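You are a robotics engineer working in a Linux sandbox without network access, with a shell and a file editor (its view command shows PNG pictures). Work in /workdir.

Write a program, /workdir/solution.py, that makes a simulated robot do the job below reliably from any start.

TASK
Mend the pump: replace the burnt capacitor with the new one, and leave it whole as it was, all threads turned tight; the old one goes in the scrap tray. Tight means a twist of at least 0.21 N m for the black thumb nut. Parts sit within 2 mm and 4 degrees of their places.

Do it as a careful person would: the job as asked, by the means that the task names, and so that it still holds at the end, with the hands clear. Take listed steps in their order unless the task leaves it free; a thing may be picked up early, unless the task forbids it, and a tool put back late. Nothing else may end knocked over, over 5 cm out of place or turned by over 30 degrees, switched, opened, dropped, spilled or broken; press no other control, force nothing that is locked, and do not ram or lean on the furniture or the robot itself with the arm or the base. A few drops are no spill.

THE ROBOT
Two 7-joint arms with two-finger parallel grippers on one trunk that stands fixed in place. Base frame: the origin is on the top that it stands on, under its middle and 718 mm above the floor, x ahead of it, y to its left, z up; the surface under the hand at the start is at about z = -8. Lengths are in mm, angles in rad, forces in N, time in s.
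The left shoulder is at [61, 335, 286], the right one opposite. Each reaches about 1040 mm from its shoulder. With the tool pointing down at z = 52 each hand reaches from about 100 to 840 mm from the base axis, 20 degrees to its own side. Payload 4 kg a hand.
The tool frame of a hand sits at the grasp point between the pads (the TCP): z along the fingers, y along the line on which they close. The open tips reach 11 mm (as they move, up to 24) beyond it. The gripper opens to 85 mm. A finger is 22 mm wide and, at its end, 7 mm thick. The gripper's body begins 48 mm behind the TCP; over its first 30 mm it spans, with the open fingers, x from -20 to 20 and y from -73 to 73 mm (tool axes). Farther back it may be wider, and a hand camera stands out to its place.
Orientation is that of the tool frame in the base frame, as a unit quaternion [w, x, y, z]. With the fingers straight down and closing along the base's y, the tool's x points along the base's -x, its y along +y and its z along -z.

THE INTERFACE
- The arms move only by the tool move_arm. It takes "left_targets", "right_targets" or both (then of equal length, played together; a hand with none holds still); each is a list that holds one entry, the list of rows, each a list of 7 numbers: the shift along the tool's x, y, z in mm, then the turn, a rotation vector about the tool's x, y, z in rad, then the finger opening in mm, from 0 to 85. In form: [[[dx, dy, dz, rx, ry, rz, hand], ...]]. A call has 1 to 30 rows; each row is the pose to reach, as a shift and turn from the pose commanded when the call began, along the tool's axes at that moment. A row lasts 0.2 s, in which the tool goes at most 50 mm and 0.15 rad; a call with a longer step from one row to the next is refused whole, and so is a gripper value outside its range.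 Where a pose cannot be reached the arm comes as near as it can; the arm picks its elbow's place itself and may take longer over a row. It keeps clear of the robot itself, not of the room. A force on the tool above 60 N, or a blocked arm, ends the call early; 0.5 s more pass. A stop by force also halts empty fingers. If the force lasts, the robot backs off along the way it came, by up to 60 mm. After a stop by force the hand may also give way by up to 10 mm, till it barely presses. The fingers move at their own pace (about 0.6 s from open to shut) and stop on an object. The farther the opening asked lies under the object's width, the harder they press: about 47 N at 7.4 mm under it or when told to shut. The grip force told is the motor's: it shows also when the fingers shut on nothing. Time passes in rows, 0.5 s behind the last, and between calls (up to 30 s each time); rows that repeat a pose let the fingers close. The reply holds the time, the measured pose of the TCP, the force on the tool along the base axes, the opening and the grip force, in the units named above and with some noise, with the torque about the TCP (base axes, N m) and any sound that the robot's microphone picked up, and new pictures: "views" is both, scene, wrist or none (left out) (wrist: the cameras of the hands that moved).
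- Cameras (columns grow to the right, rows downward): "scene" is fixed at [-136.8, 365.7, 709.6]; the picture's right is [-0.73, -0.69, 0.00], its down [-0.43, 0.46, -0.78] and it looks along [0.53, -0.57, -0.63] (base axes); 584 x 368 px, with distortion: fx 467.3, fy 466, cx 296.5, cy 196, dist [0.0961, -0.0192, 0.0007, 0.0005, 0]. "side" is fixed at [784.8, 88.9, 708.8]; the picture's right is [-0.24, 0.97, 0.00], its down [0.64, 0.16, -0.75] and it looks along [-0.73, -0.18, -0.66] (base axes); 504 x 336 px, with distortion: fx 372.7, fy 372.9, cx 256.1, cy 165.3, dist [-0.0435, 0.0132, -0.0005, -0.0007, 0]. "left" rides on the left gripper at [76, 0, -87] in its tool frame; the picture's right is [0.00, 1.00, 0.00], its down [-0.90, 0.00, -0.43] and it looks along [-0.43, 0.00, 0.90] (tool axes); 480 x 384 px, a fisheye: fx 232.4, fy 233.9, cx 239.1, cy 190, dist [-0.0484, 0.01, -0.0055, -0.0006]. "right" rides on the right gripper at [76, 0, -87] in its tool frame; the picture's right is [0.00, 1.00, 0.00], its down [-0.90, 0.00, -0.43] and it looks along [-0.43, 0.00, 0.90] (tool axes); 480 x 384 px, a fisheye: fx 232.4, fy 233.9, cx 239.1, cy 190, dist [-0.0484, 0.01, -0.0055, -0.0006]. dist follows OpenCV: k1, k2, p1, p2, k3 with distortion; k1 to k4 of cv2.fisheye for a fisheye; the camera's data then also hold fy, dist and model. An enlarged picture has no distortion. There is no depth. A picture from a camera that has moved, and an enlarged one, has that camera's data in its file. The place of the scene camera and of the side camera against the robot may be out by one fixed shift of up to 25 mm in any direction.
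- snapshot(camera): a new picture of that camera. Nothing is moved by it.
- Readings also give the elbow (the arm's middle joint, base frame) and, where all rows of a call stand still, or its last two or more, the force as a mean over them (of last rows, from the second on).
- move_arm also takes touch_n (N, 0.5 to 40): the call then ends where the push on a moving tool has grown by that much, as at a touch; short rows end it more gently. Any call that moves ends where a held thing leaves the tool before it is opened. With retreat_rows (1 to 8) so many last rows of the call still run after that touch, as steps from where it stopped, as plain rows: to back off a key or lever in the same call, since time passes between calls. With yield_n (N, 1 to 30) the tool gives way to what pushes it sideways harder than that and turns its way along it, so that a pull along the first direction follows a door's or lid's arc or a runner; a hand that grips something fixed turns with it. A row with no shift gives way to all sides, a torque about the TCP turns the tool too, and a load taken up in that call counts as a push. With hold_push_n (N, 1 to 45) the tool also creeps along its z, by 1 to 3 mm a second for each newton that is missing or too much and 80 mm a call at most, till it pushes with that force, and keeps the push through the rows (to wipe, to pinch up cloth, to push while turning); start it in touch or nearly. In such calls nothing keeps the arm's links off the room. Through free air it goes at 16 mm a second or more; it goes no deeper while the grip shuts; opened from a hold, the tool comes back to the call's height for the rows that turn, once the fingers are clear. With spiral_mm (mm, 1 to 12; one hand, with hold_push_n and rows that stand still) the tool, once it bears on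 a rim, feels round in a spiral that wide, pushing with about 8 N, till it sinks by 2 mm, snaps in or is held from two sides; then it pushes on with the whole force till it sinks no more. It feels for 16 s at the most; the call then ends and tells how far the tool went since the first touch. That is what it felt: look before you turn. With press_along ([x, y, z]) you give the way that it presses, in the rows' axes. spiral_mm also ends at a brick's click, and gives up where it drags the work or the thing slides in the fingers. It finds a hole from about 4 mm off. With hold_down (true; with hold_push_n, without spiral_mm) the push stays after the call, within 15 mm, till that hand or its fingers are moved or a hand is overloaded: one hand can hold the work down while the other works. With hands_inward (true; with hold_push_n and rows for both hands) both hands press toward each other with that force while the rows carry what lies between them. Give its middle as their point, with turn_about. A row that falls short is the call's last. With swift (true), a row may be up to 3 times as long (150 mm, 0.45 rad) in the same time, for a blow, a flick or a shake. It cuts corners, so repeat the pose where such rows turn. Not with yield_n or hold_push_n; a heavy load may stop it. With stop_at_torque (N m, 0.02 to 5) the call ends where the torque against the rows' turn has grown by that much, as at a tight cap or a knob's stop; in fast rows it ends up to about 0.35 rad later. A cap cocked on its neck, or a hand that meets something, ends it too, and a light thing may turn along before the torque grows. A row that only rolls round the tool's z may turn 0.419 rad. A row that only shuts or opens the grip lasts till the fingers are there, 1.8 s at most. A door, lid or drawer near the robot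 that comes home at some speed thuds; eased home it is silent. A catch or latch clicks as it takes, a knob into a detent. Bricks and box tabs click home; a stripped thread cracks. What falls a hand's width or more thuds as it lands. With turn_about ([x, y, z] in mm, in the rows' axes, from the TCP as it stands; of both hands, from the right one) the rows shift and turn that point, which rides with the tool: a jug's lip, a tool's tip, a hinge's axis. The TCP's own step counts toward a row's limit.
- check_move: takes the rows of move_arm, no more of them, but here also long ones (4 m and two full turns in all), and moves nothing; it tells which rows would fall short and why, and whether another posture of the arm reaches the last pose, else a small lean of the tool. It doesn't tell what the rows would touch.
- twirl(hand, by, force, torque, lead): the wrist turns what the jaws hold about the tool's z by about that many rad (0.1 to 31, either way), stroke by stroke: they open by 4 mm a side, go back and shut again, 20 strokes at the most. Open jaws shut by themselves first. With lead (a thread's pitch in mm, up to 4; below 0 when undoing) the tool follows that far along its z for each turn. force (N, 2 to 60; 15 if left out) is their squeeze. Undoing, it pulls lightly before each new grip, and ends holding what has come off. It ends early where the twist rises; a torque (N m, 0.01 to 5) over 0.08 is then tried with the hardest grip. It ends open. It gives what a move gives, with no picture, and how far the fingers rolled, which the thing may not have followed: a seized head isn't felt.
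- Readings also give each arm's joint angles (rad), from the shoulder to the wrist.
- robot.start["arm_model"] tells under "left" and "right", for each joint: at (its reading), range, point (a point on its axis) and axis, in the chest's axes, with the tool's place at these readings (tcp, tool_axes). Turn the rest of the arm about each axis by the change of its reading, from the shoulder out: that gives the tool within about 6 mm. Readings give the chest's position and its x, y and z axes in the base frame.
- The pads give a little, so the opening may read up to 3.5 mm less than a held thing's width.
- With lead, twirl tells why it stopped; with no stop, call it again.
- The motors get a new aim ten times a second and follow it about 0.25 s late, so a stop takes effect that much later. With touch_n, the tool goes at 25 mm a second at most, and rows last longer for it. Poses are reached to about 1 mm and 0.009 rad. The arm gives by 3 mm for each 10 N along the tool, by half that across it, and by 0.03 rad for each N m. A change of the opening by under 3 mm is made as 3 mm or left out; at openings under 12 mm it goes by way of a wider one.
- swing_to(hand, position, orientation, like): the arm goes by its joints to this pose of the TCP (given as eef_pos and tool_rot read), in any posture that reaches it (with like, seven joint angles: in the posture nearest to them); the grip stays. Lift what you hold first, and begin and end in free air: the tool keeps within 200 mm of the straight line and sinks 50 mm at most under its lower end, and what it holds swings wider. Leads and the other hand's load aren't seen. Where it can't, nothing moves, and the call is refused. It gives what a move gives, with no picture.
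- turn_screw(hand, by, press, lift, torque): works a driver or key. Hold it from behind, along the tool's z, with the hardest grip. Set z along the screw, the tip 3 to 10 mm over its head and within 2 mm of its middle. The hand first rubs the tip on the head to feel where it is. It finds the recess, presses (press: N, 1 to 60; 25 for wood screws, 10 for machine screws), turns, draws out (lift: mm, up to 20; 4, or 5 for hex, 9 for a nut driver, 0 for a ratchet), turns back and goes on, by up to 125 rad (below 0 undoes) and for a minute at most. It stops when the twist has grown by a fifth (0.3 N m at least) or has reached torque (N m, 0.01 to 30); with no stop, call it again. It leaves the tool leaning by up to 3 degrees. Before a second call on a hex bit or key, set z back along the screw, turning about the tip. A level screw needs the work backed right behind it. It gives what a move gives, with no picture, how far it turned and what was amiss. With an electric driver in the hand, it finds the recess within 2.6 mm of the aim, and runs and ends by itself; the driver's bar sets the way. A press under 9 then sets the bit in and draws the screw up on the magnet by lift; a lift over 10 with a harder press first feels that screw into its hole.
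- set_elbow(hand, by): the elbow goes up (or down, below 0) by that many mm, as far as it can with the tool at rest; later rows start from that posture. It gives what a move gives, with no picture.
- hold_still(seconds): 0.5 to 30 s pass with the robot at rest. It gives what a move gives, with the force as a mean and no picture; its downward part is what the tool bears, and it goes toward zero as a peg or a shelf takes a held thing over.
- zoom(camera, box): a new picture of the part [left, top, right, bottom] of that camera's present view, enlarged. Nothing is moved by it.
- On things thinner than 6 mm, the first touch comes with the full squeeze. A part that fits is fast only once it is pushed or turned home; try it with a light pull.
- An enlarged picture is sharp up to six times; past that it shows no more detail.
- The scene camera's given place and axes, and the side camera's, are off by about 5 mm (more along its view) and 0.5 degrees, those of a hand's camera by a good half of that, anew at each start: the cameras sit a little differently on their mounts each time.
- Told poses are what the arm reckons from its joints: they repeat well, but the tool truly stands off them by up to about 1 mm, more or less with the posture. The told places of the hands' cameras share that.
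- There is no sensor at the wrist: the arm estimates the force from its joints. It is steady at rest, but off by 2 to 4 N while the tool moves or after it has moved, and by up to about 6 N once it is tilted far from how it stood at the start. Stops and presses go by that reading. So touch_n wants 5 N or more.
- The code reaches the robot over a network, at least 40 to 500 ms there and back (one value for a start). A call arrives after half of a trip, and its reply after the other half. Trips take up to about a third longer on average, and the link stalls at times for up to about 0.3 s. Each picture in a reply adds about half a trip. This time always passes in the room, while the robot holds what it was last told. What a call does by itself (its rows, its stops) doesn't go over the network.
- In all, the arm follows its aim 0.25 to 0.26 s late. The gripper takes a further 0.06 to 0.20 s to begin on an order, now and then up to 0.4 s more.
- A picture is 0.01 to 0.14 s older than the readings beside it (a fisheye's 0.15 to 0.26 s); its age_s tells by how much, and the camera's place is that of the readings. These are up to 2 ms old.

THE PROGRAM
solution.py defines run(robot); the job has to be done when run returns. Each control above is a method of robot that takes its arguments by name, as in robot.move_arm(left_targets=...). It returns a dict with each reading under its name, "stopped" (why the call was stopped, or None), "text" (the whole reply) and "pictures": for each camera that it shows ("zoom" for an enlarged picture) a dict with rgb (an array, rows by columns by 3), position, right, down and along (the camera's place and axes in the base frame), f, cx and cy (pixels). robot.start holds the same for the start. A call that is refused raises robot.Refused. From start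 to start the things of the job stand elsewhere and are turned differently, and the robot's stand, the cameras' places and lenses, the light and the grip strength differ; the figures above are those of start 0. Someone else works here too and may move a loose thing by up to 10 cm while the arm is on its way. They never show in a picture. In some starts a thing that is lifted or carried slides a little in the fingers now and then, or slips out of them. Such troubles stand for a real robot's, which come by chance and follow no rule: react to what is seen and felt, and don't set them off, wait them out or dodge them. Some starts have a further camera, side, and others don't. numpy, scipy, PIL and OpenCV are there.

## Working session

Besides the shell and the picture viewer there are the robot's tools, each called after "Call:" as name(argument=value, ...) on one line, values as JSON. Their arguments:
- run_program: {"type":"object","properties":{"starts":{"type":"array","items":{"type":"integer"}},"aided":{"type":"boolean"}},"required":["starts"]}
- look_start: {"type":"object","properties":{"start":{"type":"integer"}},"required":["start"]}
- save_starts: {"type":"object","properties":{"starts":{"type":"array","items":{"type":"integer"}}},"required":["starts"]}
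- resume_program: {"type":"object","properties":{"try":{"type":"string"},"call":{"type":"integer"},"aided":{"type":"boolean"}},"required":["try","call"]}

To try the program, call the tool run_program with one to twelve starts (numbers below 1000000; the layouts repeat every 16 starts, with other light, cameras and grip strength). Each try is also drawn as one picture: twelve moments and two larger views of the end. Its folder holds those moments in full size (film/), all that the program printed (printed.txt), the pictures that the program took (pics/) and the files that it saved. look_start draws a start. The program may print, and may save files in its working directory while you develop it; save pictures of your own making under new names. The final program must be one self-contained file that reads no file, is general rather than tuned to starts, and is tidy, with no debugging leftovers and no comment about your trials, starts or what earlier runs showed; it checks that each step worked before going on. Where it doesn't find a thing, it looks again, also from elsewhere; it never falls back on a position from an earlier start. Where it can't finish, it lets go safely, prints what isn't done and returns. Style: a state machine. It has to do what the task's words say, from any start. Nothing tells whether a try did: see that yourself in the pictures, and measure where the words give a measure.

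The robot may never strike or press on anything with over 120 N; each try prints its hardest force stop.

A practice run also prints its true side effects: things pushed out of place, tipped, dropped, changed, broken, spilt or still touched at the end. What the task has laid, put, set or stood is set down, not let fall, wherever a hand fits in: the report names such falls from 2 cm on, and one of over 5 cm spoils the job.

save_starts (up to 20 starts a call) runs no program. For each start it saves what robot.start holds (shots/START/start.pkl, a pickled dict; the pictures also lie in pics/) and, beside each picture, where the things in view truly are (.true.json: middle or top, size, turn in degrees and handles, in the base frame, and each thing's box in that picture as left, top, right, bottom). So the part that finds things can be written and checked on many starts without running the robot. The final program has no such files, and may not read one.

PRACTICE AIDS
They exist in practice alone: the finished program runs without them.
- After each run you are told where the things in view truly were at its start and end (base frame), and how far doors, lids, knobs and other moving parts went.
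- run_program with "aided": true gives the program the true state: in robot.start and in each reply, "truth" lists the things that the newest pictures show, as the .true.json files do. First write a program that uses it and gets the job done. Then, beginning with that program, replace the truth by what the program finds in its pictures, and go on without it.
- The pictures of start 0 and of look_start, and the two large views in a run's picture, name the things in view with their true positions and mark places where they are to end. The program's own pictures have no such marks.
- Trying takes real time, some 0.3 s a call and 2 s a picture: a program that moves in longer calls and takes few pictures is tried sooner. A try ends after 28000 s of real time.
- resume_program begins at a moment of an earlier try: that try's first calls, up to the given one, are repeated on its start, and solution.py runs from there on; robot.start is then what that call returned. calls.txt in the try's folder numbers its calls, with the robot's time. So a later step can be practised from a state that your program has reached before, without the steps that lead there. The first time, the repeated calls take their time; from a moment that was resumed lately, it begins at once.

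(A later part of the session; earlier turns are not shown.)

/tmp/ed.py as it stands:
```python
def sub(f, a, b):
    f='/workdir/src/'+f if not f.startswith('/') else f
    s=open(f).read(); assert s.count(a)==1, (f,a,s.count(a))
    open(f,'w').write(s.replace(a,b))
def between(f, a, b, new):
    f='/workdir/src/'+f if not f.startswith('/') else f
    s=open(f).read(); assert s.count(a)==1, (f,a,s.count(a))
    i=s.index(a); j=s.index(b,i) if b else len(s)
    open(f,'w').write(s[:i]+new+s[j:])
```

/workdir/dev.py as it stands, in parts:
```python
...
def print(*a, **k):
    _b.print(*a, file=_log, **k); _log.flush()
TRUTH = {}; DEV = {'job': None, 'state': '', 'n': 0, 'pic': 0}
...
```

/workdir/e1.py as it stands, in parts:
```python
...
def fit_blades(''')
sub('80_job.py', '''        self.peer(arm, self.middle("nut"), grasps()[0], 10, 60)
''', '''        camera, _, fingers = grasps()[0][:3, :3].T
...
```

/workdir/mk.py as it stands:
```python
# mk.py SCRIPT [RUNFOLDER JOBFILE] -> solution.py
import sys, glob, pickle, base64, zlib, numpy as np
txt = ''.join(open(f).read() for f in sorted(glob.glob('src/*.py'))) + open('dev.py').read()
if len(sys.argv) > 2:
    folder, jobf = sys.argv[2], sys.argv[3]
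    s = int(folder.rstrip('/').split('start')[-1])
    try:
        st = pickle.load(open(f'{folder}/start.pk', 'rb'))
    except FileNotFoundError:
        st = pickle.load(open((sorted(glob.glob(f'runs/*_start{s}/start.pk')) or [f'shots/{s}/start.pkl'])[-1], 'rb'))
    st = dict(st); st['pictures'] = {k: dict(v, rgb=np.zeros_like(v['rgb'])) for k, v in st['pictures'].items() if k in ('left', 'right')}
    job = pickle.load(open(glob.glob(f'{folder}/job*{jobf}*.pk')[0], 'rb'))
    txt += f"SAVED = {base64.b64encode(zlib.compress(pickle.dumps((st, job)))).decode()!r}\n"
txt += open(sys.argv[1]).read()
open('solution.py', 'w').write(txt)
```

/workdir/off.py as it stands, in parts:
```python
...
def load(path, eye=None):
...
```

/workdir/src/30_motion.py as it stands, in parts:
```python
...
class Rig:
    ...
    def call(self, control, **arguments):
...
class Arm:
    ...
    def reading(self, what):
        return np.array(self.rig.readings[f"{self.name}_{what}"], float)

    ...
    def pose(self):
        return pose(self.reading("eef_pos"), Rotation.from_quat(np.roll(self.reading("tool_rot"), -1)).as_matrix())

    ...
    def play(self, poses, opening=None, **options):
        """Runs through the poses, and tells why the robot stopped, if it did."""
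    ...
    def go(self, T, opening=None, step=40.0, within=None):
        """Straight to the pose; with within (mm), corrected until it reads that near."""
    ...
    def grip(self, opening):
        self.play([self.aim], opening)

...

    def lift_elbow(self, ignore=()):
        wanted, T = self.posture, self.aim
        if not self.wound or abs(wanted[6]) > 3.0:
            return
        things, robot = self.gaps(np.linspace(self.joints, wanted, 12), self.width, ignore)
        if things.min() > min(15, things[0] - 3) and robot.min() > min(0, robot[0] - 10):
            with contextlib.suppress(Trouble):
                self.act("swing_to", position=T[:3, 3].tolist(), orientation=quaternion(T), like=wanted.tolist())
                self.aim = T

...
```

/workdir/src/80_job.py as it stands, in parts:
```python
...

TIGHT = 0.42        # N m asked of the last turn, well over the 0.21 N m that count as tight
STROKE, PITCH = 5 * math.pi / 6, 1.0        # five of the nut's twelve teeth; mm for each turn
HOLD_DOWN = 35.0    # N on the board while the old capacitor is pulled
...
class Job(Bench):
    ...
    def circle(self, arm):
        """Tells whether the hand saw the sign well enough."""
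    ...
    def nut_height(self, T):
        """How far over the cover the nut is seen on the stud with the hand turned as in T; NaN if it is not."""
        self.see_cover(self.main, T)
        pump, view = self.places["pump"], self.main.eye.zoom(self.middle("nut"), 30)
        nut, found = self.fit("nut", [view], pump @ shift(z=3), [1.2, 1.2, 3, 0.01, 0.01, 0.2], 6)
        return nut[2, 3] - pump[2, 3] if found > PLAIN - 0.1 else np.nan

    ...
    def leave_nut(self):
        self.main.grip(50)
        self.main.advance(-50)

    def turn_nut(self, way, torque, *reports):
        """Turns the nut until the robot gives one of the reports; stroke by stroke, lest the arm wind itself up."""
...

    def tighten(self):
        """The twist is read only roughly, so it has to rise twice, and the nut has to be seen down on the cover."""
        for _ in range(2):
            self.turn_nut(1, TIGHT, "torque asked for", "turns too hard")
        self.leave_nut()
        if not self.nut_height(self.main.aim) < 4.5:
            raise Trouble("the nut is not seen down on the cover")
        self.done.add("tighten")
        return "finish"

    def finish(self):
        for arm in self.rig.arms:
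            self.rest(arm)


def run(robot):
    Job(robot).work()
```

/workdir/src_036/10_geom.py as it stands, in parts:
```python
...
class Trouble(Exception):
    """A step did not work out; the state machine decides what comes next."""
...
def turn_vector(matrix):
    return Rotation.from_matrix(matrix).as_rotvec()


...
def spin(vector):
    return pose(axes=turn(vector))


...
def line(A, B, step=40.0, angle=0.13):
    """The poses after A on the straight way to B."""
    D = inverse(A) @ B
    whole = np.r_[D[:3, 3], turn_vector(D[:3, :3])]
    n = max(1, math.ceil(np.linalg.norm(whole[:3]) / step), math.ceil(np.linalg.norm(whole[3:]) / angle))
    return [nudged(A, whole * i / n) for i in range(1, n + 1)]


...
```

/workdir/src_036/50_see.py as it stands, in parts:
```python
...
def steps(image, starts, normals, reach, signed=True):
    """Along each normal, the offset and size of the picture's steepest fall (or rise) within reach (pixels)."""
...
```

Call:
run_program(starts=[140,141,142,143,144,145,146,147,164,149,150,151], aided=true)

```text
start 140: the program ran to its end; ended at 1132 s after 640 calls; force stops 0; side effects: none; picture: runs/046_start140/film.png
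truly, at the start (base frame, mm): blue water pump middle [205.0, -75.0, 94.0], turned -90.0 degrees; grey terminal cover middle [205.0, -63.0, 149.0], turned -90.0 degrees; new capacitor middle [155.0, 151.0, 17.0], turned 155.0 degrees; black thumb nut middle [205.0, -86.0, 190.0], turned 106.0 degrees; scrap tray top [298.0, -288.0, 3.0], turned -52.0 degrees; water pump leaflet middle [469.0, -48.0, 131.0], turned -77.0 degrees; red side cutters middle [662.0, 31.0, 8.0], turned 59.0 degrees; red side cutters handle middle [676.0, 9.0, 8.0], turned to -0.0 degrees (shut 0.0, open 38.0); scrap tray middle [298.0, -288.0, 12.0], turned -52.0 degrees; work cloth middle [568.0, 200.0, 0.0], its own corners [[202.0, 521.0, 1.0], [439.0, -259.0, 0.0], [890.0, -88.0, 0.0], [709.0, 626.0, 1.0]], 100% lying open
truly, at the end (base frame, mm): blue water pump middle [204.0, -74.0, 94.0], turned -91.0 degrees; grey terminal cover middle [205.0, -61.0, 149.0], turned -91.0 degrees; new capacitor middle [205.0, -44.0, 142.0], turned 89.0 degrees; black thumb nut middle [204.0, -85.0, 188.0], turned 84.0 degrees; burnt capacitor middle [306.0, -289.0, 18.0], turned 66.0 degrees; scrap tray top [298.0, -288.0, 3.0], turned -52.0 degrees
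truly, parts that move: red side cutters handle turns from 0 (shut) to 38 (open) degrees: -0 at the start, -0 to -0 on the way, -0 at the end; orange side cutters handle turns from 0 (shut) to 38 (open) degrees: -0 at the start, -0 to -0 on the way, -0 at the end
[]
END finish 1132.3 left

start 141: the program ran to its end; ended at 1469 s after 647 calls; force stops 0; side effects: none; picture: runs/046_start141/film.png
truly, at the start (base frame, mm): blue water pump middle [234.0, 30.0, 95.0], turned -110.0 degrees; grey terminal cover middle [239.0, 42.0, 150.0], turned -110.0 degrees; new capacitor middle [207.0, 297.0, 13.0], turned 86.0 degrees; black thumb nut middle [231.0, 20.0, 190.0], turned -110.0 degrees; scrap tray top [288.0, -216.0, 3.0], turned -97.0 degrees; water pump leaflet middle [476.0, 34.0, 125.0], turned -84.0 degrees; scrap tray middle [288.0, -216.0, 12.0], turned -97.0 degrees
truly, at the end (base frame, mm): blue water pump middle [235.0, 29.0, 95.0], turned -110.0 degrees; grey terminal cover middle [239.0, 41.0, 150.0], turned -110.0 degrees; black thumb nut middle [231.0, 19.0, 190.0], turned -118.0 degrees; burnt capacitor middle [290.0, -210.0, 18.0], turned -19.0 degrees; scrap tray top [289.0, -215.0, 3.0], turned -97.0 degrees
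truly, parts that move: red side cutters handle turns from 0 (shut) to 38 (open) degrees: -0 at the start, -0 to -0 on the way, -0 at the end
[]
END finish 1468.5 left

start 142: the program ran to its end; ended at 1441 s after 671 calls; force stops 0; side effects: none; picture: runs/046_start142/film.png
truly, at the start (base frame, mm): blue water pump middle [225.0, -174.0, 94.0], turned -74.0 degrees; grey terminal cover middle [221.0, -161.0, 150.0], turned -74.0 degrees; new capacitor middle [340.0, 173.0, 12.0], turned 49.0 degrees; black thumb nut middle [228.0, -184.0, 190.0], turned -74.0 degrees; scrap tray top [226.0, -419.0, 1.0], turned -73.0 degrees; water pump leaflet middle [456.0, -208.0, 130.0], turned -95.0 degrees; scrap tray middle [226.0, -419.0, 11.0], turned -73.0 degrees
truly, at the end (base frame, mm): blue water pump middle [227.0, -173.0, 94.0], turned -80.0 degrees; grey terminal cover middle [225.0, -160.0, 150.0], turned -80.0 degrees; new capacitor middle [222.0, -143.0, 143.0], turned -79.0 degrees; black thumb nut middle [229.0, -184.0, 190.0], turned 99.0 degrees; burnt capacitor middle [236.0, -403.0, 16.0], turned -12.0 degrees; scrap tray top [226.0, -419.0, 1.0], turned -73.0 degrees
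truly, parts that move: red side cutters handle turns from 0 (shut) to 38 (open) degrees: -0 at the start, -0 to -0 on the way, -0 at the end; orange side cutters handle turns from 0 (shut) to 38 (open) degrees: 0 at the start, 0 to 0 on the way, 0 at the end
[]
END finish 1441.3 left

start 143: the program ran to its end; ended at 1285 s after 628 calls; force stops 0; side effects: none; picture: runs/046_start143/film.png
truly, at the start (base frame, mm): blue water pump middle [264.0, -66.0, 90.0], turned -79.0 degrees; grey terminal cover middle [261.0, -54.0, 143.0], turned -79.0 degrees; new capacitor middle [244.0, 141.0, 13.0], turned -99.0 degrees; black thumb nut middle [266.0, -76.0, 182.0], turned 168.0 degrees; scrap tray top [283.0, -257.0, 3.0], turned -73.0 degrees; water pump leaflet middle [462.0, -7.0, 123.0], turned -78.0 degrees; scrap tray middle [283.0, -257.0, 12.0], turned -73.0 degrees; spares block middle [183.0, 185.0, 9.0], turned -47.0 degrees
truly, at the end (base frame, mm): blue water pump middle [264.0, -66.0, 90.0], turned -79.0 degrees; grey terminal cover middle [261.0, -55.0, 143.0], turned -79.0 degrees; new capacitor middle [259.0, -38.0, 137.0], turned -80.0 degrees; black thumb nut middle [266.0, -77.0, 181.0], turned 70.0 degrees; burnt capacitor middle [281.0, -254.0, 17.0], turned -163.0 degrees; scrap tray top [283.0, -257.0, 3.0], turned -73.0 degrees
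truly, parts that move: red side cutters handle turns from 0 (shut) to 38 (open) degrees: -0 at the start, -0 to -0 on the way, -0 at the end; orange side cutters handle turns from 0 (shut) to 38 (open) degrees: -0 at the start, -0 to -0 on the way, -0 at the end
take_cover#112: the cover slipped out of the right hand
[]
END finish 1284.8 right

start 144: the program ran to its end; ended at 1311 s after 705 calls; force stops 0; side effects: none; picture: runs/046_start144/film.png
truly, at the start (base frame, mm): blue water pump middle [286.0, -41.0, 83.0], turned -76.0 degrees; grey terminal cover middle [283.0, -29.0, 136.0], turned -76.0 degrees; new capacitor middle [275.0, 95.0, 6.0], turned -91.0 degrees; black thumb nut middle [288.0, -51.0, 176.0], turned -62.0 degrees; scrap tray top [355.0, -207.0, -4.0], turned -81.0 degrees; water pump leaflet middle [505.0, -13.0, 118.0], turned -79.0 degrees; scrap tray middle [355.0, -207.0, 5.0], turned -81.0 degrees
truly, at the end (base frame, mm): blue water pump middle [286.0, -42.0, 83.0], turned -77.0 degrees; grey terminal cover middle [284.0, -30.0, 136.0], turned -77.0 degrees; new capacitor middle [280.0, -14.0, 130.0], turned -78.0 degrees; black thumb nut middle [289.0, -52.0, 174.0], turned 24.0 degrees; burnt capacitor middle [354.0, -204.0, 10.0], turned -171.0 degrees; scrap tray top [355.0, -207.0, -4.0], turned -81.0 degrees
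truly, parts that move: red side cutters handle turns from 0 (shut) to 38 (open) degrees: -0 at the start, -0 to -0 on the way, -0 at the end; orange side cutters handle turns from 0 (shut) to 38 (open) degrees: 0 at the start, 0 to 0 on the way, 0 at the end
[]
END finish 1311.4 right

start 145: the program ran to its end; ended at 1435 s after 639 calls; force stops 0; side effects: none; picture: runs/046_start145/film.png
truly, at the start (base frame, mm): blue water pump middle [223.0, 41.0, 86.0], turned -84.0 degrees; grey terminal cover middle [222.0, 53.0, 138.0], turned -84.0 degrees; new capacitor middle [220.0, 168.0, 9.0], turned -69.0 degrees; black thumb nut middle [224.0, 31.0, 177.0], turned -61.0 degrees; scrap tray top [247.0, -156.0, -1.0], turned -52.0 degrees; water pump leaflet middle [461.0, 74.0, 121.0], turned -81.0 degrees; scrap tray middle [247.0, -156.0, 7.0], turned -52.0 degrees; spares block middle [206.0, 248.0, 5.0], turned -54.0 degrees; work cloth middle [578.0, 315.0, -4.0], its own corners [[237.0, 662.0, -3.0], [416.0, -134.0, -5.0], [878.0, 4.0, -5.0], [751.0, 729.0, -4.0]], 100% lying open; ball bearing middle [687.0, 407.0, 57.0], turned -81.0 degrees
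truly, at the end (base frame, mm): blue water pump middle [223.0, 40.0, 86.0], turned -85.0 degrees; grey terminal cover middle [221.0, 52.0, 138.0], turned -85.0 degrees; new capacitor middle [221.0, 69.0, 132.0], turned 95.0 degrees; black thumb nut middle [224.0, 30.0, 176.0], turned 16.0 degrees; burnt capacitor middle [245.0, -154.0, 13.0], turned -142.0 degrees; scrap tray top [247.0, -156.0, -1.0], turned -52.0 degrees
truly, parts that move: red side cutters handle turns from 0 (shut) to 38 (open) degrees: -0 at the start, -0 to -0 on the way, -0 at the end; orange side cutters handle turns from 0 (shut) to 38 (open) degrees: 0 at the start, 0 to 0 on the way, 0 at the end
[]
END finish 1435.0 right

start 146: the program ran to its end; ended at 1166 s after 641 calls; force stops 0; side effects: none; picture: runs/046_start146/film.png
truly, at the start (base frame, mm): blue water pump middle [292.0, -14.0, 90.0], turned -86.0 degrees; grey terminal cover middle [291.0, -1.0, 144.0], turned -86.0 degrees; new capacitor middle [265.0, 233.0, 11.0], turned 117.0 degrees; black thumb nut middle [292.0, -24.0, 183.0], turned 109.0 degrees; scrap tray top [191.0, -277.0, 1.0], turned -100.0 degrees; water pump leaflet middle [467.0, -90.0, 125.0], turned -102.0 degrees; spares block middle [317.0, 176.0, 7.0], turned -77.0 degrees; work cloth middle [665.0, 90.0, -2.0], its own corners [[476.0, 538.0, -1.0], [349.0, -267.0, -2.0], [829.0, -310.0, -2.0], [979.0, 411.0, -1.0]], 100% lying open; scrap tray middle [191.0, -277.0, 11.0], turned -100.0 degrees
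truly, at the end (base frame, mm): blue water pump middle [291.0, -14.0, 90.0], turned -87.0 degrees; grey terminal cover middle [291.0, -2.0, 144.0], turned -87.0 degrees; new capacitor middle [290.0, 15.0, 138.0], turned 93.0 degrees; black thumb nut middle [292.0, -25.0, 183.0], turned -136.0 degrees; burnt capacitor middle [190.0, -279.0, 16.0], turned -40.0 degrees; scrap tray top [191.0, -277.0, 1.0], turned -100.0 degrees
truly, parts that move: red side cutters handle turns from 0 (shut) to 38 (open) degrees: -0 at the start, -0 to -0 on the way, -0 at the end; orange side cutters handle turns from 0 (shut) to 38 (open) degrees: 0 at the start, 0 to 0 on the way, 0 at the end
[]
END finish 1166.3 left

start 147: the program ran to its end; ended at 1198 s after 637 calls; force stops 0; side effects: none; picture: runs/046_start147/film.png
truly, at the start (base frame, mm): blue water pump middle [125.0, -3.0, 89.0], turned -104.0 degrees; grey terminal cover middle [128.0, 10.0, 145.0], turned -104.0 degrees; new capacitor middle [282.0, 221.0, 11.0], turned 134.0 degrees; black thumb nut middle [123.0, -13.0, 185.0], turned 63.0 degrees; scrap tray top [183.0, -240.0, -2.0], turned -73.0 degrees; water pump leaflet middle [468.0, -89.0, 117.0], turned -102.0 degrees; spares block middle [263.0, 165.0, 4.0], turned -92.0 degrees
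truly, at the end (base frame, mm): blue water pump middle [125.0, -3.0, 89.0], turned -104.0 degrees; grey terminal cover middle [128.0, 9.0, 145.0], turned -104.0 degrees; new capacitor middle [132.0, 27.0, 138.0], turned -103.0 degrees; black thumb nut middle [123.0, -14.0, 185.0], turned 84.0 degrees; burnt capacitor middle [181.0, -243.0, 12.0], turned -14.0 degrees; scrap tray top [183.0, -240.0, -2.0], turned -73.0 degrees
truly, parts that move: red side cutters handle turns from 0 (shut) to 38 (open) degrees: -0 at the start, -0 to -0 on the way, -0 at the end; orange side cutters handle turns from 0 (shut) to 38 (open) degrees: 0 at the start, 0 to 0 on the way, 0 at the end
[]
END finish 1198.0 left

start 164: the program ran to its end; ended at 1266 s after 671 calls; force stops 0; side effects: none; picture: runs/046_start164/film.png
truly, at the start (base frame, mm): blue water pump middle [204.0, 372.0, 95.0], turned 72.0 degrees; grey terminal cover middle [199.0, 359.0, 156.0], turned 72.0 degrees; new capacitor middle [16.0, 66.0, 6.0], turned 69.0 degrees; black thumb nut middle [207.0, 384.0, 200.0], turned 72.0 degrees; scrap tray top [118.0, 634.0, -6.0], turned 63.0 degrees
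truly, at the end (base frame, mm): blue water pump middle [204.0, 373.0, 95.0], turned 72.0 degrees; grey terminal cover middle [199.0, 359.0, 156.0], turned 72.0 degrees; new capacitor middle [194.0, 341.0, 149.0], turned 71.0 degrees; black thumb nut middle [207.0, 384.0, 200.0], turned -124.0 degrees; burnt capacitor middle [118.0, 639.0, 10.0], turned 152.0 degrees; scrap tray top [118.0, 634.0, -6.0], turned 63.0 degrees
truly, parts that move: red side cutters handle turns from 0 (shut) to 38 (open) degrees: -0 at the start, -0 to -0 on the way, -0 at the end
[]
END finish 1265.7 left

start 149: the program ran to its end; ended at 1229 s after 639 calls; force stops 0; side effects: none; picture: runs/046_start149/film.png
truly, at the start (base frame, mm): blue water pump middle [153.0, -109.0, 86.0], turned -68.0 degrees; grey terminal cover middle [148.0, -98.0, 141.0], turned -68.0 degrees; new capacitor middle [307.0, 75.0, 6.0], turned -143.0 degrees; black thumb nut middle [157.0, -119.0, 183.0], turned -100.0 degrees; scrap tray top [303.0, -297.0, -5.0], turned -81.0 degrees; water pump leaflet middle [474.0, -90.0, 115.0], turned -85.0 degrees; scrap tray middle [303.0, -297.0, 4.0], turned -81.0 degrees
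truly, at the end (base frame, mm): blue water pump middle [152.0, -110.0, 86.0], turned -70.0 degrees; grey terminal cover middle [147.0, -99.0, 141.0], turned -70.0 degrees; new capacitor middle [141.0, -82.0, 136.0], turned -70.0 degrees; black thumb nut middle [155.0, -120.0, 181.0], turned 64.0 degrees; burnt capacitor middle [302.0, -292.0, 10.0], turned 9.0 degrees; scrap tray top [303.0, -297.0, -5.0], turned -81.0 degrees
truly, parts that move: red side cutters handle turns from 0 (shut) to 38 (open) degrees: -0 at the start, -0 to -0 on the way, -0 at the end; orange side cutters handle turns from 0 (shut) to 38 (open) degrees: 0 at the start, 0 to 0 on the way, 0 at the end
[]
END finish 1228.8 right

start 150: the program ran to its end; ended at 1299 s after 636 calls; force stops 0; side effects: none; picture: runs/046_start150/film.png
truly, at the start (base frame, mm): blue water pump middle [149.0, 31.0, 91.0], turned -105.0 degrees; grey terminal cover middle [152.0, 43.0, 149.0], turned -105.0 degrees; new capacitor middle [373.0, 149.0, 8.0], turned 145.0 degrees; black thumb nut middle [146.0, 20.0, 190.0], turned -10.0 degrees; scrap tray top [243.0, -222.0, -4.0], turned -73.0 degrees; water pump leaflet middle [453.0, -42.0, 122.0], turned -100.0 degrees; spares block middle [277.0, 188.0, 3.0], turned -112.0 degrees; scrap tray middle [243.0, -222.0, 5.0], turned -73.0 degrees
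truly, at the end (base frame, mm): blue water pump middle [149.0, 30.0, 91.0], turned -105.0 degrees; grey terminal cover middle [152.0, 43.0, 148.0], turned -105.0 degrees; new capacitor middle [157.0, 61.0, 141.0], turned 74.0 degrees; black thumb nut middle [146.0, 19.0, 189.0], turned 54.0 degrees; burnt capacitor middle [247.0, -226.0, 12.0], turned -14.0 degrees; scrap tray top [243.0, -222.0, -4.0], turned -73.0 degrees
truly, parts that move: red side cutters handle turns from 0 (shut) to 38 (open) degrees: -0 at the start, -0 to -0 on the way, -0 at the end; orange side cutters handle turns from 0 (shut) to 38 (open) degrees: 0 at the start, 0 to 0 on the way, 0 at the end
[]
END finish 1299.4 right

start 151: the program ran to its end; ended at 1610 s after 691 calls; force stops 0; side effects: none; picture: runs/046_start151/film.png
truly, at the start (base frame, mm): blue water pump middle [267.0, -32.0, 90.0], turned -98.0 degrees; grey terminal cover middle [269.0, -19.0, 145.0], turned -98.0 degrees; new capacitor middle [245.0, 219.0, 11.0], turned 132.0 degrees; black thumb nut middle [266.0, -42.0, 185.0], turned -98.0 degrees; scrap tray top [286.0, -289.0, -2.0], turned -58.0 degrees; water pump leaflet middle [477.0, -10.0, 118.0], turned -80.0 degrees; spares block middle [210.0, 161.0, 4.0], turned -99.0 degrees
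truly, at the end (base frame, mm): blue water pump middle [268.0, -32.0, 90.0], turned -98.0 degrees; grey terminal cover middle [269.0, -19.0, 145.0], turned -98.0 degrees; new capacitor middle [272.0, -2.0, 138.0], turned 83.0 degrees; black thumb nut middle [266.0, -43.0, 185.0], turned 11.0 degrees; burnt capacitor middle [295.0, -284.0, 13.0], turned 61.0 degrees; scrap tray top [286.0, -289.0, -2.0], turned -58.0 degrees
truly, parts that move: red side cutters handle turns from 0 (shut) to 38 (open) degrees: 0 at the start, 0 to 0 on the way, 0 at the end; orange side cutters handle turns from 0 (shut) to 38 (open) degrees: 0 at the start, 0 to 0 on the way, 0 at the end
plug_in#233: the new capacitor has rolled in the fingers
[]
END finish 1609.3 left
```

```bash
cd /workdir; cat > t/tqp.py <<'E'
import pickle,glob,numpy as np,sys,cv2
runs=sorted(glob.glob('runs/'+sys.argv[1]+'/tq.pk'))
W,H=440,250
img=np.full((H*((len(runs)+2)//3),W*3,3),255,np.uint8)
for i,f in enumerate(runs):
    D=pickle.load(open(f,'rb'))
    tr=[(d[2][0]-d[2][1],d[2][1]) for d in D if d[0] in('true','twirl')]
    print(f[5:17],[int((t[0]-tr[0][0]+180)%360-180) for t in tr],[int(t[1]-tr[0][1]) for t in tr],[[x[-22:] for x in d[1]] for d in D if d[0]=='twirl'],'grip',max(d[7] for d in D if len(d)>3))
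    c=img[i//3*H:(i//3+1)*H,i%3*W:(i%3+1)*W]
    P=lambda a,m:(int((a+0.8)/1.25*W),int(H/2-m*H/1.8))
    for m in (-0.6,-0.4,-0.2,0,0.2,0.4,0.6): cv2.line(c,P(-0.8,m),P(0.45,m),(200,200,200) if m else (0,0,0))
    for a in (-0.6,-0.4,-0.2,0,0.2,0.4): cv2.line(c,P(a,-1),P(a,1),(200,200,200) if a else (0,0,0))
    for tag,col in (('loosen',(255,0,0)),('tighten',(0,0,255)),('open',(0,160,0))):
        A=np.array([(d[1],d[3][2]) for d in D if d[0]==tag])
        for a,m in A: cv2.circle(c,P(a,m),1,col,-1)
        k=np.ones(9)/9; S=np.c_[np.convolve(A[:,0],k,'valid'),np.convolve(A[:,1],k,'valid')]
        cv2.polylines(c,[np.array([P(*s) for s in S])],False,col,2)
    cv2.putText(c,f[9:17],(5,15),0,0.5,(0,0,0)); cv2.rectangle(c,(0,0),(W-1,H-1),(0,0,0))
cv2.imwrite('view/tq.png',img)
E
python3 t/tqp.py '046_*'
```

```text
046_start140 [0, 41, -8, -8, -14, -15] [0, 1, 0, 0, 0, -1] [['fingers rolled: 0.593'], ['fingers rolled: 0.593']] grip 37.7
046_start141 [0, 41, -13, -13, -14, -14] [0, 1, 0, 0, 0, 0] [['fingers rolled: 0.593'], ['fingers rolled: 0.593']] grip 51.7
046_start142 [0, 25, -17, -17, -20, -21] [0, 2, -6, -6, -6, -6] [['fingers rolled: 0.593'], ['fingers rolled: 0.593']] grip 43.8
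046_start143 [0, 43, -10, -10, -11, -12] [0, 0, 0, 0, 0, 0] [['fingers rolled: 0.593'], ['fingers rolled: 0.593']] grip 38.5
046_start144 [0, 42, -16, -16, -18, -19] [0, 1, 0, 0, 0, 0] [['fingers rolled: 0.593'], ['fingers rolled: 0.593']] grip 51.6
046_start145 [0, 42, -9, -9, -11, -11] [0, 1, 0, 0, 0, 0] [['fingers rolled: 0.593'], ['fingers rolled: 0.593']] grip 52.4
046_start146 [0, 42, -17, -18, -26, -26] [0, 0, -1, -1, -1, -1] [['fingers rolled: 0.593'], ['fingers rolled: 0.593']] grip 46.6
046_start147 [0, 41, -16, -16, -22, -22] [0, 1, 0, 0, 0, 0] [['fingers rolled: 0.593'], ['fingers rolled: 0.593']] grip 45.7
046_start149 [0, 43, -16, -16, -22, -23] [0, 0, -1, -1, -1, -1] [['fingers rolled: 0.593'], ['fingers rolled: 0.593']] grip 48.6
046_start150 [0, 43, -13, -13, -20, -20] [0, 0, 0, 0, 0, 0] [['fingers rolled: 0.593'], ['fingers rolled: 0.593']] grip 47.6
046_start151 [0, 44, -18, -18, -26, -28] [0, 0, 0, 0, 0, 0] [['fingers rolled: 0.593'], ['fingers rolled: 0.593']] grip 47.5
046_start164 [0, 44, -17, -18, -28, -28] [0, 0, 0, 0, 0, 0] [['fingers rolled: 0.593'], ['fingers rolled: 0.593']] grip 50.5
```

View /workdir/view/tq.png

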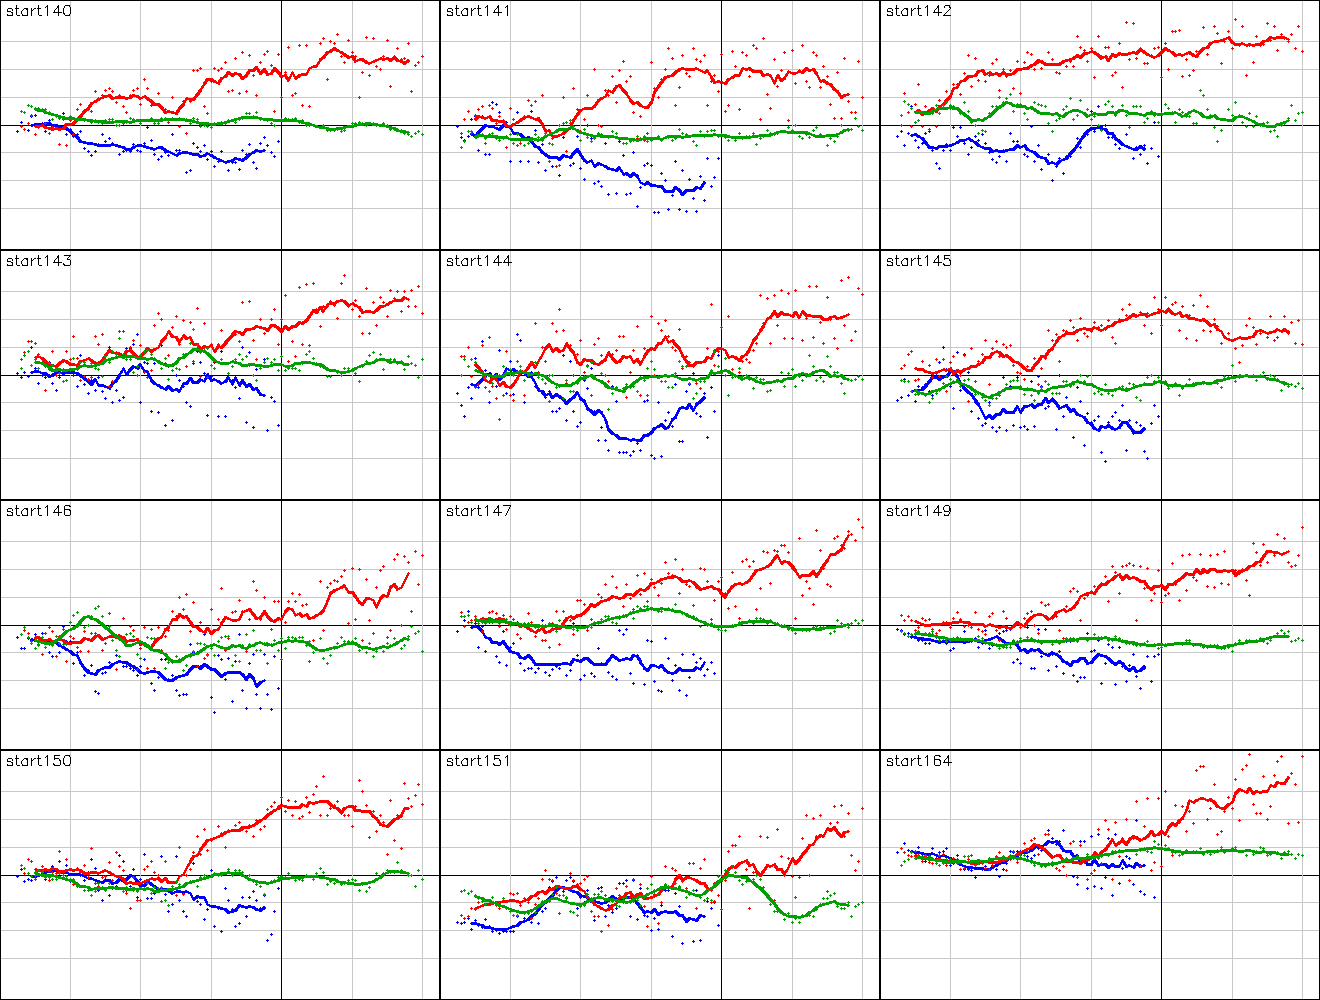

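```bash
cd /workdir; sed -e "s/(d\[1\],d\[3\]\[2\])/(d[1],(d[1]-d[2])\/0.03)/" t/tqp.py > t/tql.py; python3 t/tql.py '046_*' >/dev/null; grep -h "'torque': 1.2" runs/046_*/log.txt | sed 's/q=\[[^]]*\]//' | cut -c70-260 | head -8; cat > t/tqs.py <<'E'
import pickle,glob,numpy as np,sys
np.set_printoptions(precision=2,suppress=True,linewidth=200)
for f in sorted(glob.glob('runs/046_*/tq.pk')):
    D=pickle.load(open(f,'rb'))
    g=lambda tag,fn:np.array([fn(d) for d in D if d[0]==tag])
    w=g('tighten',lambda d:d[6]); F=g('tighten',lambda d:d[4])
    print(f[9:17],'w',w[::10],'Fz',F[-40:,2].mean().round(1),'Fxy',np.linalg.norm(F[-40:,:2].mean(0)).round(1))
E
python3 t/tqs.py
```

```text
': 1.2} t=1115.1 p=[205.3, -85.9, 204.3]  F=[-0.9, 0.0, 1.1] M=[0.11, -0.05, -0.03] w=42.8/0.0 fingers rolled: 0.593 | strokes: 1
': 1.2} t=1123.1 p=[206.2, -86.8, 205.1]  F=[-0.8, 0.5, 1.7] M=[0.05, -0.07, 0.07] w=42.8/0.0 fingers rolled: 0.593 | strokes: 1
': 1.2} t=1448.3 p=[231.1, 20.1, 209.0]  F=[0.3, -0.2, 1.3] M=[0.0, 0.0, -0.1] w=43.9/0.0 fingers rolled: 0.593 | strokes: 2
': 1.2} t=1457.5 p=[230.9, 19.3, 210.0]  F=[-0.9, 0.9, -1.4] M=[-0.13, -0.14, -0.07] w=43.9/0.1 fingers rolled: 0.593 | strokes: 1
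': 1.2} t=1417.2 p=[227.9, -183.4, 207.6]  F=[0.0, -0.3, -2.1] M=[0.05, -0.1, 0.09] w=44.5/0.1 fingers rolled: 0.593 | strokes: 1
': 1.2} t=1425.8 p=[229.4, -183.3, 207.8]  F=[-1.2, 0.6, -1.7] M=[-0.08, -0.13, 0.22] w=44.5/0.0 fingers rolled: 0.593 | strokes: 1
e': 1.2} t=1267.1 p=[264.0, -76.5, 200.7]  F=[-0.2, 1.7, -0.1] M=[-0.28, 0.08, 0.17] w=42.0/0.2 fingers rolled: 0.593 | strokes: 1
e': 1.2} t=1275.6 p=[264.5, -76.7, 201.7]  F=[0.1, 0.6, -2.6] M=[-0.12, 0.05, 0.09] w=42.0/0.1 fingers rolled: 0.593 | strokes: 1
start140 w [27.5 27.5 27.5 27.5 27.5 28.  28.  28.  28.  28.5 28.5 28.8] Fz -0.2 Fxy 1.7
start141 w [28.1 28.1 28.1 28.1 28.1 28.3 28.3 28.3 28.3 28.3 28.8 29.2] Fz 2.0 Fxy 2.8
start142 w [28.5 28.5 28.5 28.5 28.8 28.8 28.8 28.8 28.8 29.1 29.1 29.6] Fz -6.7 Fxy 2.8
start143 w [26.7 26.7 26.7 26.7 26.7 26.7 26.7 26.7 27.2 27.2 27.6 27.6] Fz 0.3 Fxy 0.3
start144 w [26.2 26.2 26.9 26.9 26.9 26.9 26.9 26.9 26.9 26.9 27.2 27.2] Fz -0.1 Fxy 0.4
start145 w [26.4 26.4 26.4 26.4 26.7 26.7 26.7 26.7 27.1 27.1 27.1 27.7] Fz -0.1 Fxy 2.2
start146 w [27.2 27.2 27.2 27.2 27.2 27.2 27.2 27.2 27.2 27.2 27.5 27.5] Fz 1.0 Fxy 1.2
start147 w [28.1 28.1 28.1 28.1 28.1 28.1 28.1 28.5 28.5 28.5 28.5 28.5] Fz -3.1 Fxy 0.4
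start149 w [27.7 27.7 27.7 27.7 27.7 28.1 28.1 28.1 28.1 28.1 28.1 28.5] Fz 1.2 Fxy 5.8
start150 w [28.9 28.9 28.9 28.9 28.9 28.9 29.2 29.2 29.2 29.2 29.6 29.6] Fz -0.4 Fxy 1.5
start151 w [28.  28.  28.  28.  28.  28.  28.  28.  28.  28.5 28.5 28.5] Fz 0.7 Fxy 0.8
start164 w [30.8 30.8 30.8 30.8 30.8 30.8 30.8 30.8 30.8 30.8 30.8 31.2] Fz -3.7 Fxy 0.6
```

View /workdir/view/tq.png

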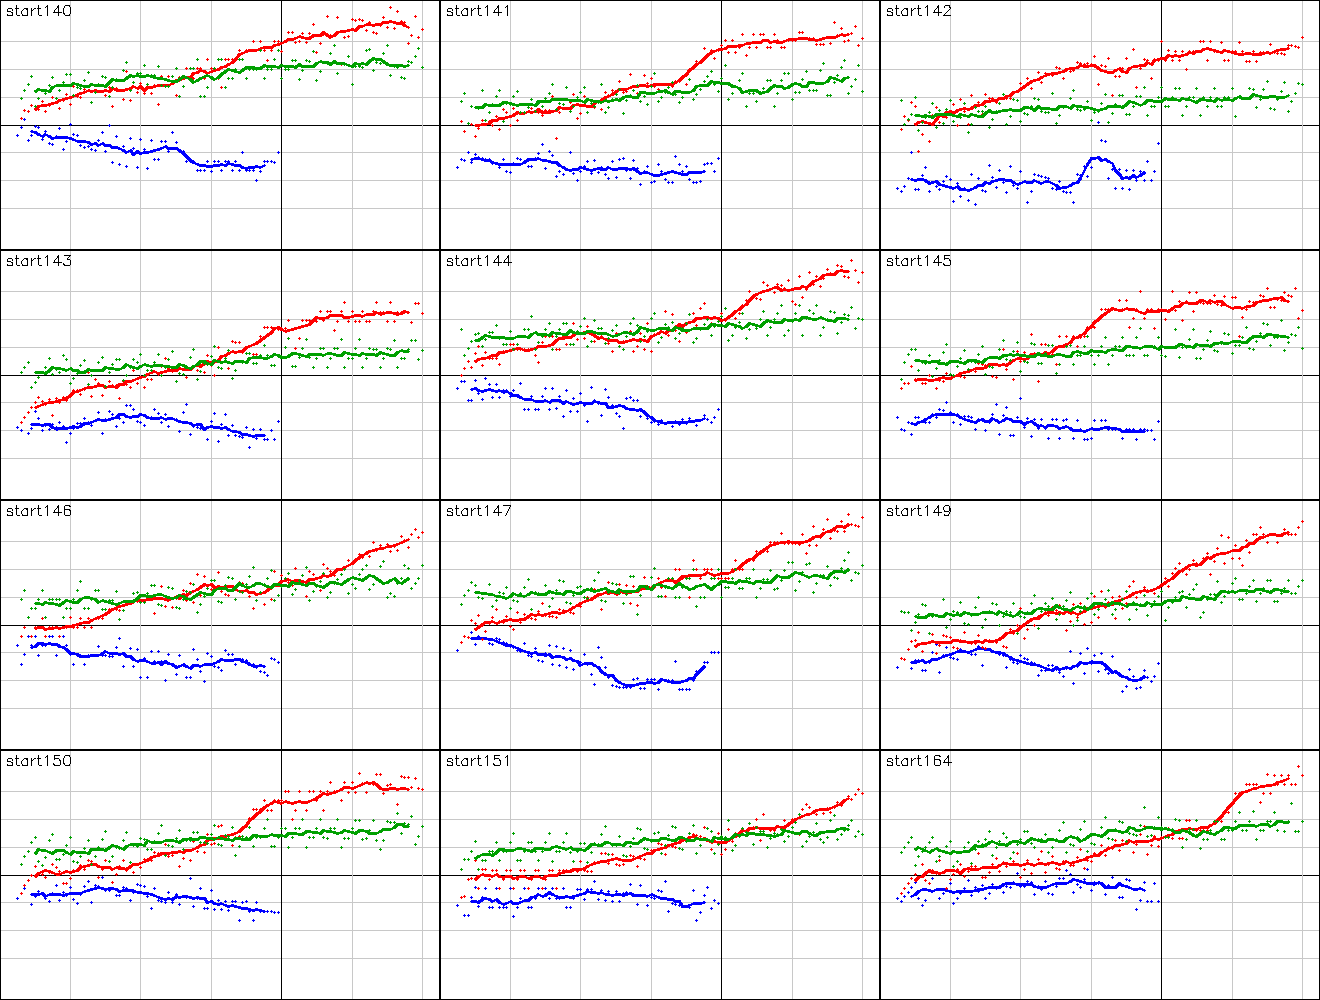

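```bash
cd /workdir; cp -r src src_046; cat > /tmp/e.py <<'E'
from ed import *
sub('30_motion.py','''    def lift_elbow(self''','''    def wring(self, twist):
        """Rolls the hand on in small steps, by 0.3 to 0.7 rad, until it meets that twist; gives the twist at the end.

        Single readings are far off, so what counts is their mean over the last steps."""
        twists = []
        while len(twists) < 15 or (len(twists) < 35 and np.mean(twists[-15:]) < twist):
            self.go(self.aim @ spin(0.02 * Z))
            twists.append(-self.reading("moment") @ self.aim[:3, 2])
        return np.mean(twists[-15:])

    def lift_elbow(self''')
sub('80_job.py','''TIGHT = 0.42        # N m asked of the last turn, well over the 0.21 N m that count as tight
''','''TIGHT, TWIST_DOUBT = 0.21, 0.07             # N m: what counts as tight, and how far a mean reading may be off
''')
between('80_job.py','    def tighten(self):','    def finish(self):','''    def tighten(self):
        """Runs the nut down until the twist rises, and turns on until it is tight by the measure of the open hand."""
        arm = self.main
        self.turn_nut(1, 2 * TIGHT, "torque asked for", "turns too hard")
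        start, idle = arm.aim, arm.wring(-np.inf)
        arm.go(start)
        arm.grip(0)
        twist = arm.wring(idle + TIGHT + 2 * TWIST_DOUBT) - idle
        self.leave_nut()
        if twist < TIGHT + TWIST_DOUBT:
            raise Trouble("the nut is not tight yet")
        if not self.nut_height(start) < 4.5:
            raise Trouble("the nut is not seen down on the cover")
        self.done.add("tighten")
        return "finish"

''')
E
cat ed.py; PYTHONPATH=. python3 /tmp/e.py; tail -32 src/80_job.py
cp go.py go_tq.py; cat >> go_tq.py <<'E'


_wring = Arm.wring
def wring(self, twist):
    n, a = DEV['n'], self.aim
    r = _wring(self, twist)
    _b.print('wring %.2f n=%d' % (r, DEV['n'] - n))
    if twist > -1e9 and r > twist - TWIST_DOUBT:
        probe(self)
    return r
Arm.wring = wring
def probe(arm):
    data = []
    def true():
        arm.rig.call("snapshot", camera=arm.name)
        g = lambda n: [v for k, v in TRUTH[n].items() if 'turn' in k or 'yaw' in k][0]
        return g('black thumb nut'), g('grey terminal cover')
    def sweep(tag, angles, opening):
        for a in angles:
            arm.play([start @ spin(a * Z)], opening)
            data.append((tag, a, turn_vector(start[:3, :3].T @ arm.pose[:3, :3])[2], arm.reading('moment'), arm.reading('wrist_force'), arm.joints, arm.width, float(arm.reading('finger_force'))))
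        data.append(('true', a, true()))
    arm.grip(45); arm.go(arm.aim @ spin(-0.2 * Z))
    start = arm.aim
    data.append(('true', 0, true()))
    try:
        arm.grip(0)
        sweep('loosen', -np.arange(1, 76) * 0.015, 0)
        sweep('tighten', np.arange(-74, 1) * 0.015, 0)
    finally:
        pickle.dump(data, open('tq.pk', 'wb'))
    _b.print(arm.rig.heard)
E
python3 mk.py go_tq.py
```

```text
def sub(f, a, b):
    f='/workdir/src/'+f if not f.startswith('/') else f
    s=open(f).read(); assert s.count(a)==1, (f,a,s.count(a))
    open(f,'w').write(s.replace(a,b))
def between(f, a, b, new):
    f='/workdir/src/'+f if not f.startswith('/') else f
    s=open(f).read(); assert s.count(a)==1, (f,a,s.count(a))
    i=s.index(a); j=s.index(b,i) if b else len(s)
    open(f,'w').write(s[:i]+new+s[j:])
        arm.play([about @ spin(-0.14 * k * Z) @ inverse(arm.grasp) for k in range(1, 31)], hold_push_n=6.0)
        if not arm.tug():
            raise Trouble("the nut has not caught the thread")
        self.let_go(arm, 16)
        self.fitted.add("nut")
        nut = upright(self.places["nut"][:3, 3], bearing(arm.aim[:3, 0]))
        arm.go(nut_grasps(nut, self.size)[0], step=5, within=0.7)
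        return "tighten"

    def tighten(self):
        """Runs the nut down until the twist rises, and turns on until it is tight by the measure of the open hand."""
        arm = self.main
        self.turn_nut(1, 2 * TIGHT, "torque asked for", "turns too hard")
        start, idle = arm.aim, arm.wring(-np.inf)
        arm.go(start)
        arm.grip(0)
        twist = arm.wring(idle + TIGHT + 2 * TWIST_DOUBT) - idle
        self.leave_nut()
        if twist < TIGHT + TWIST_DOUBT:
            raise Trouble("the nut is not tight yet")
        if not self.nut_height(start) < 4.5:
            raise Trouble("the nut is not seen down on the cover")
        self.done.add("tighten")
        return "finish"

    def finish(self):
        for arm in self.rig.arms:
            self.rest(arm)


def run(robot):
    Job(robot).work()
```

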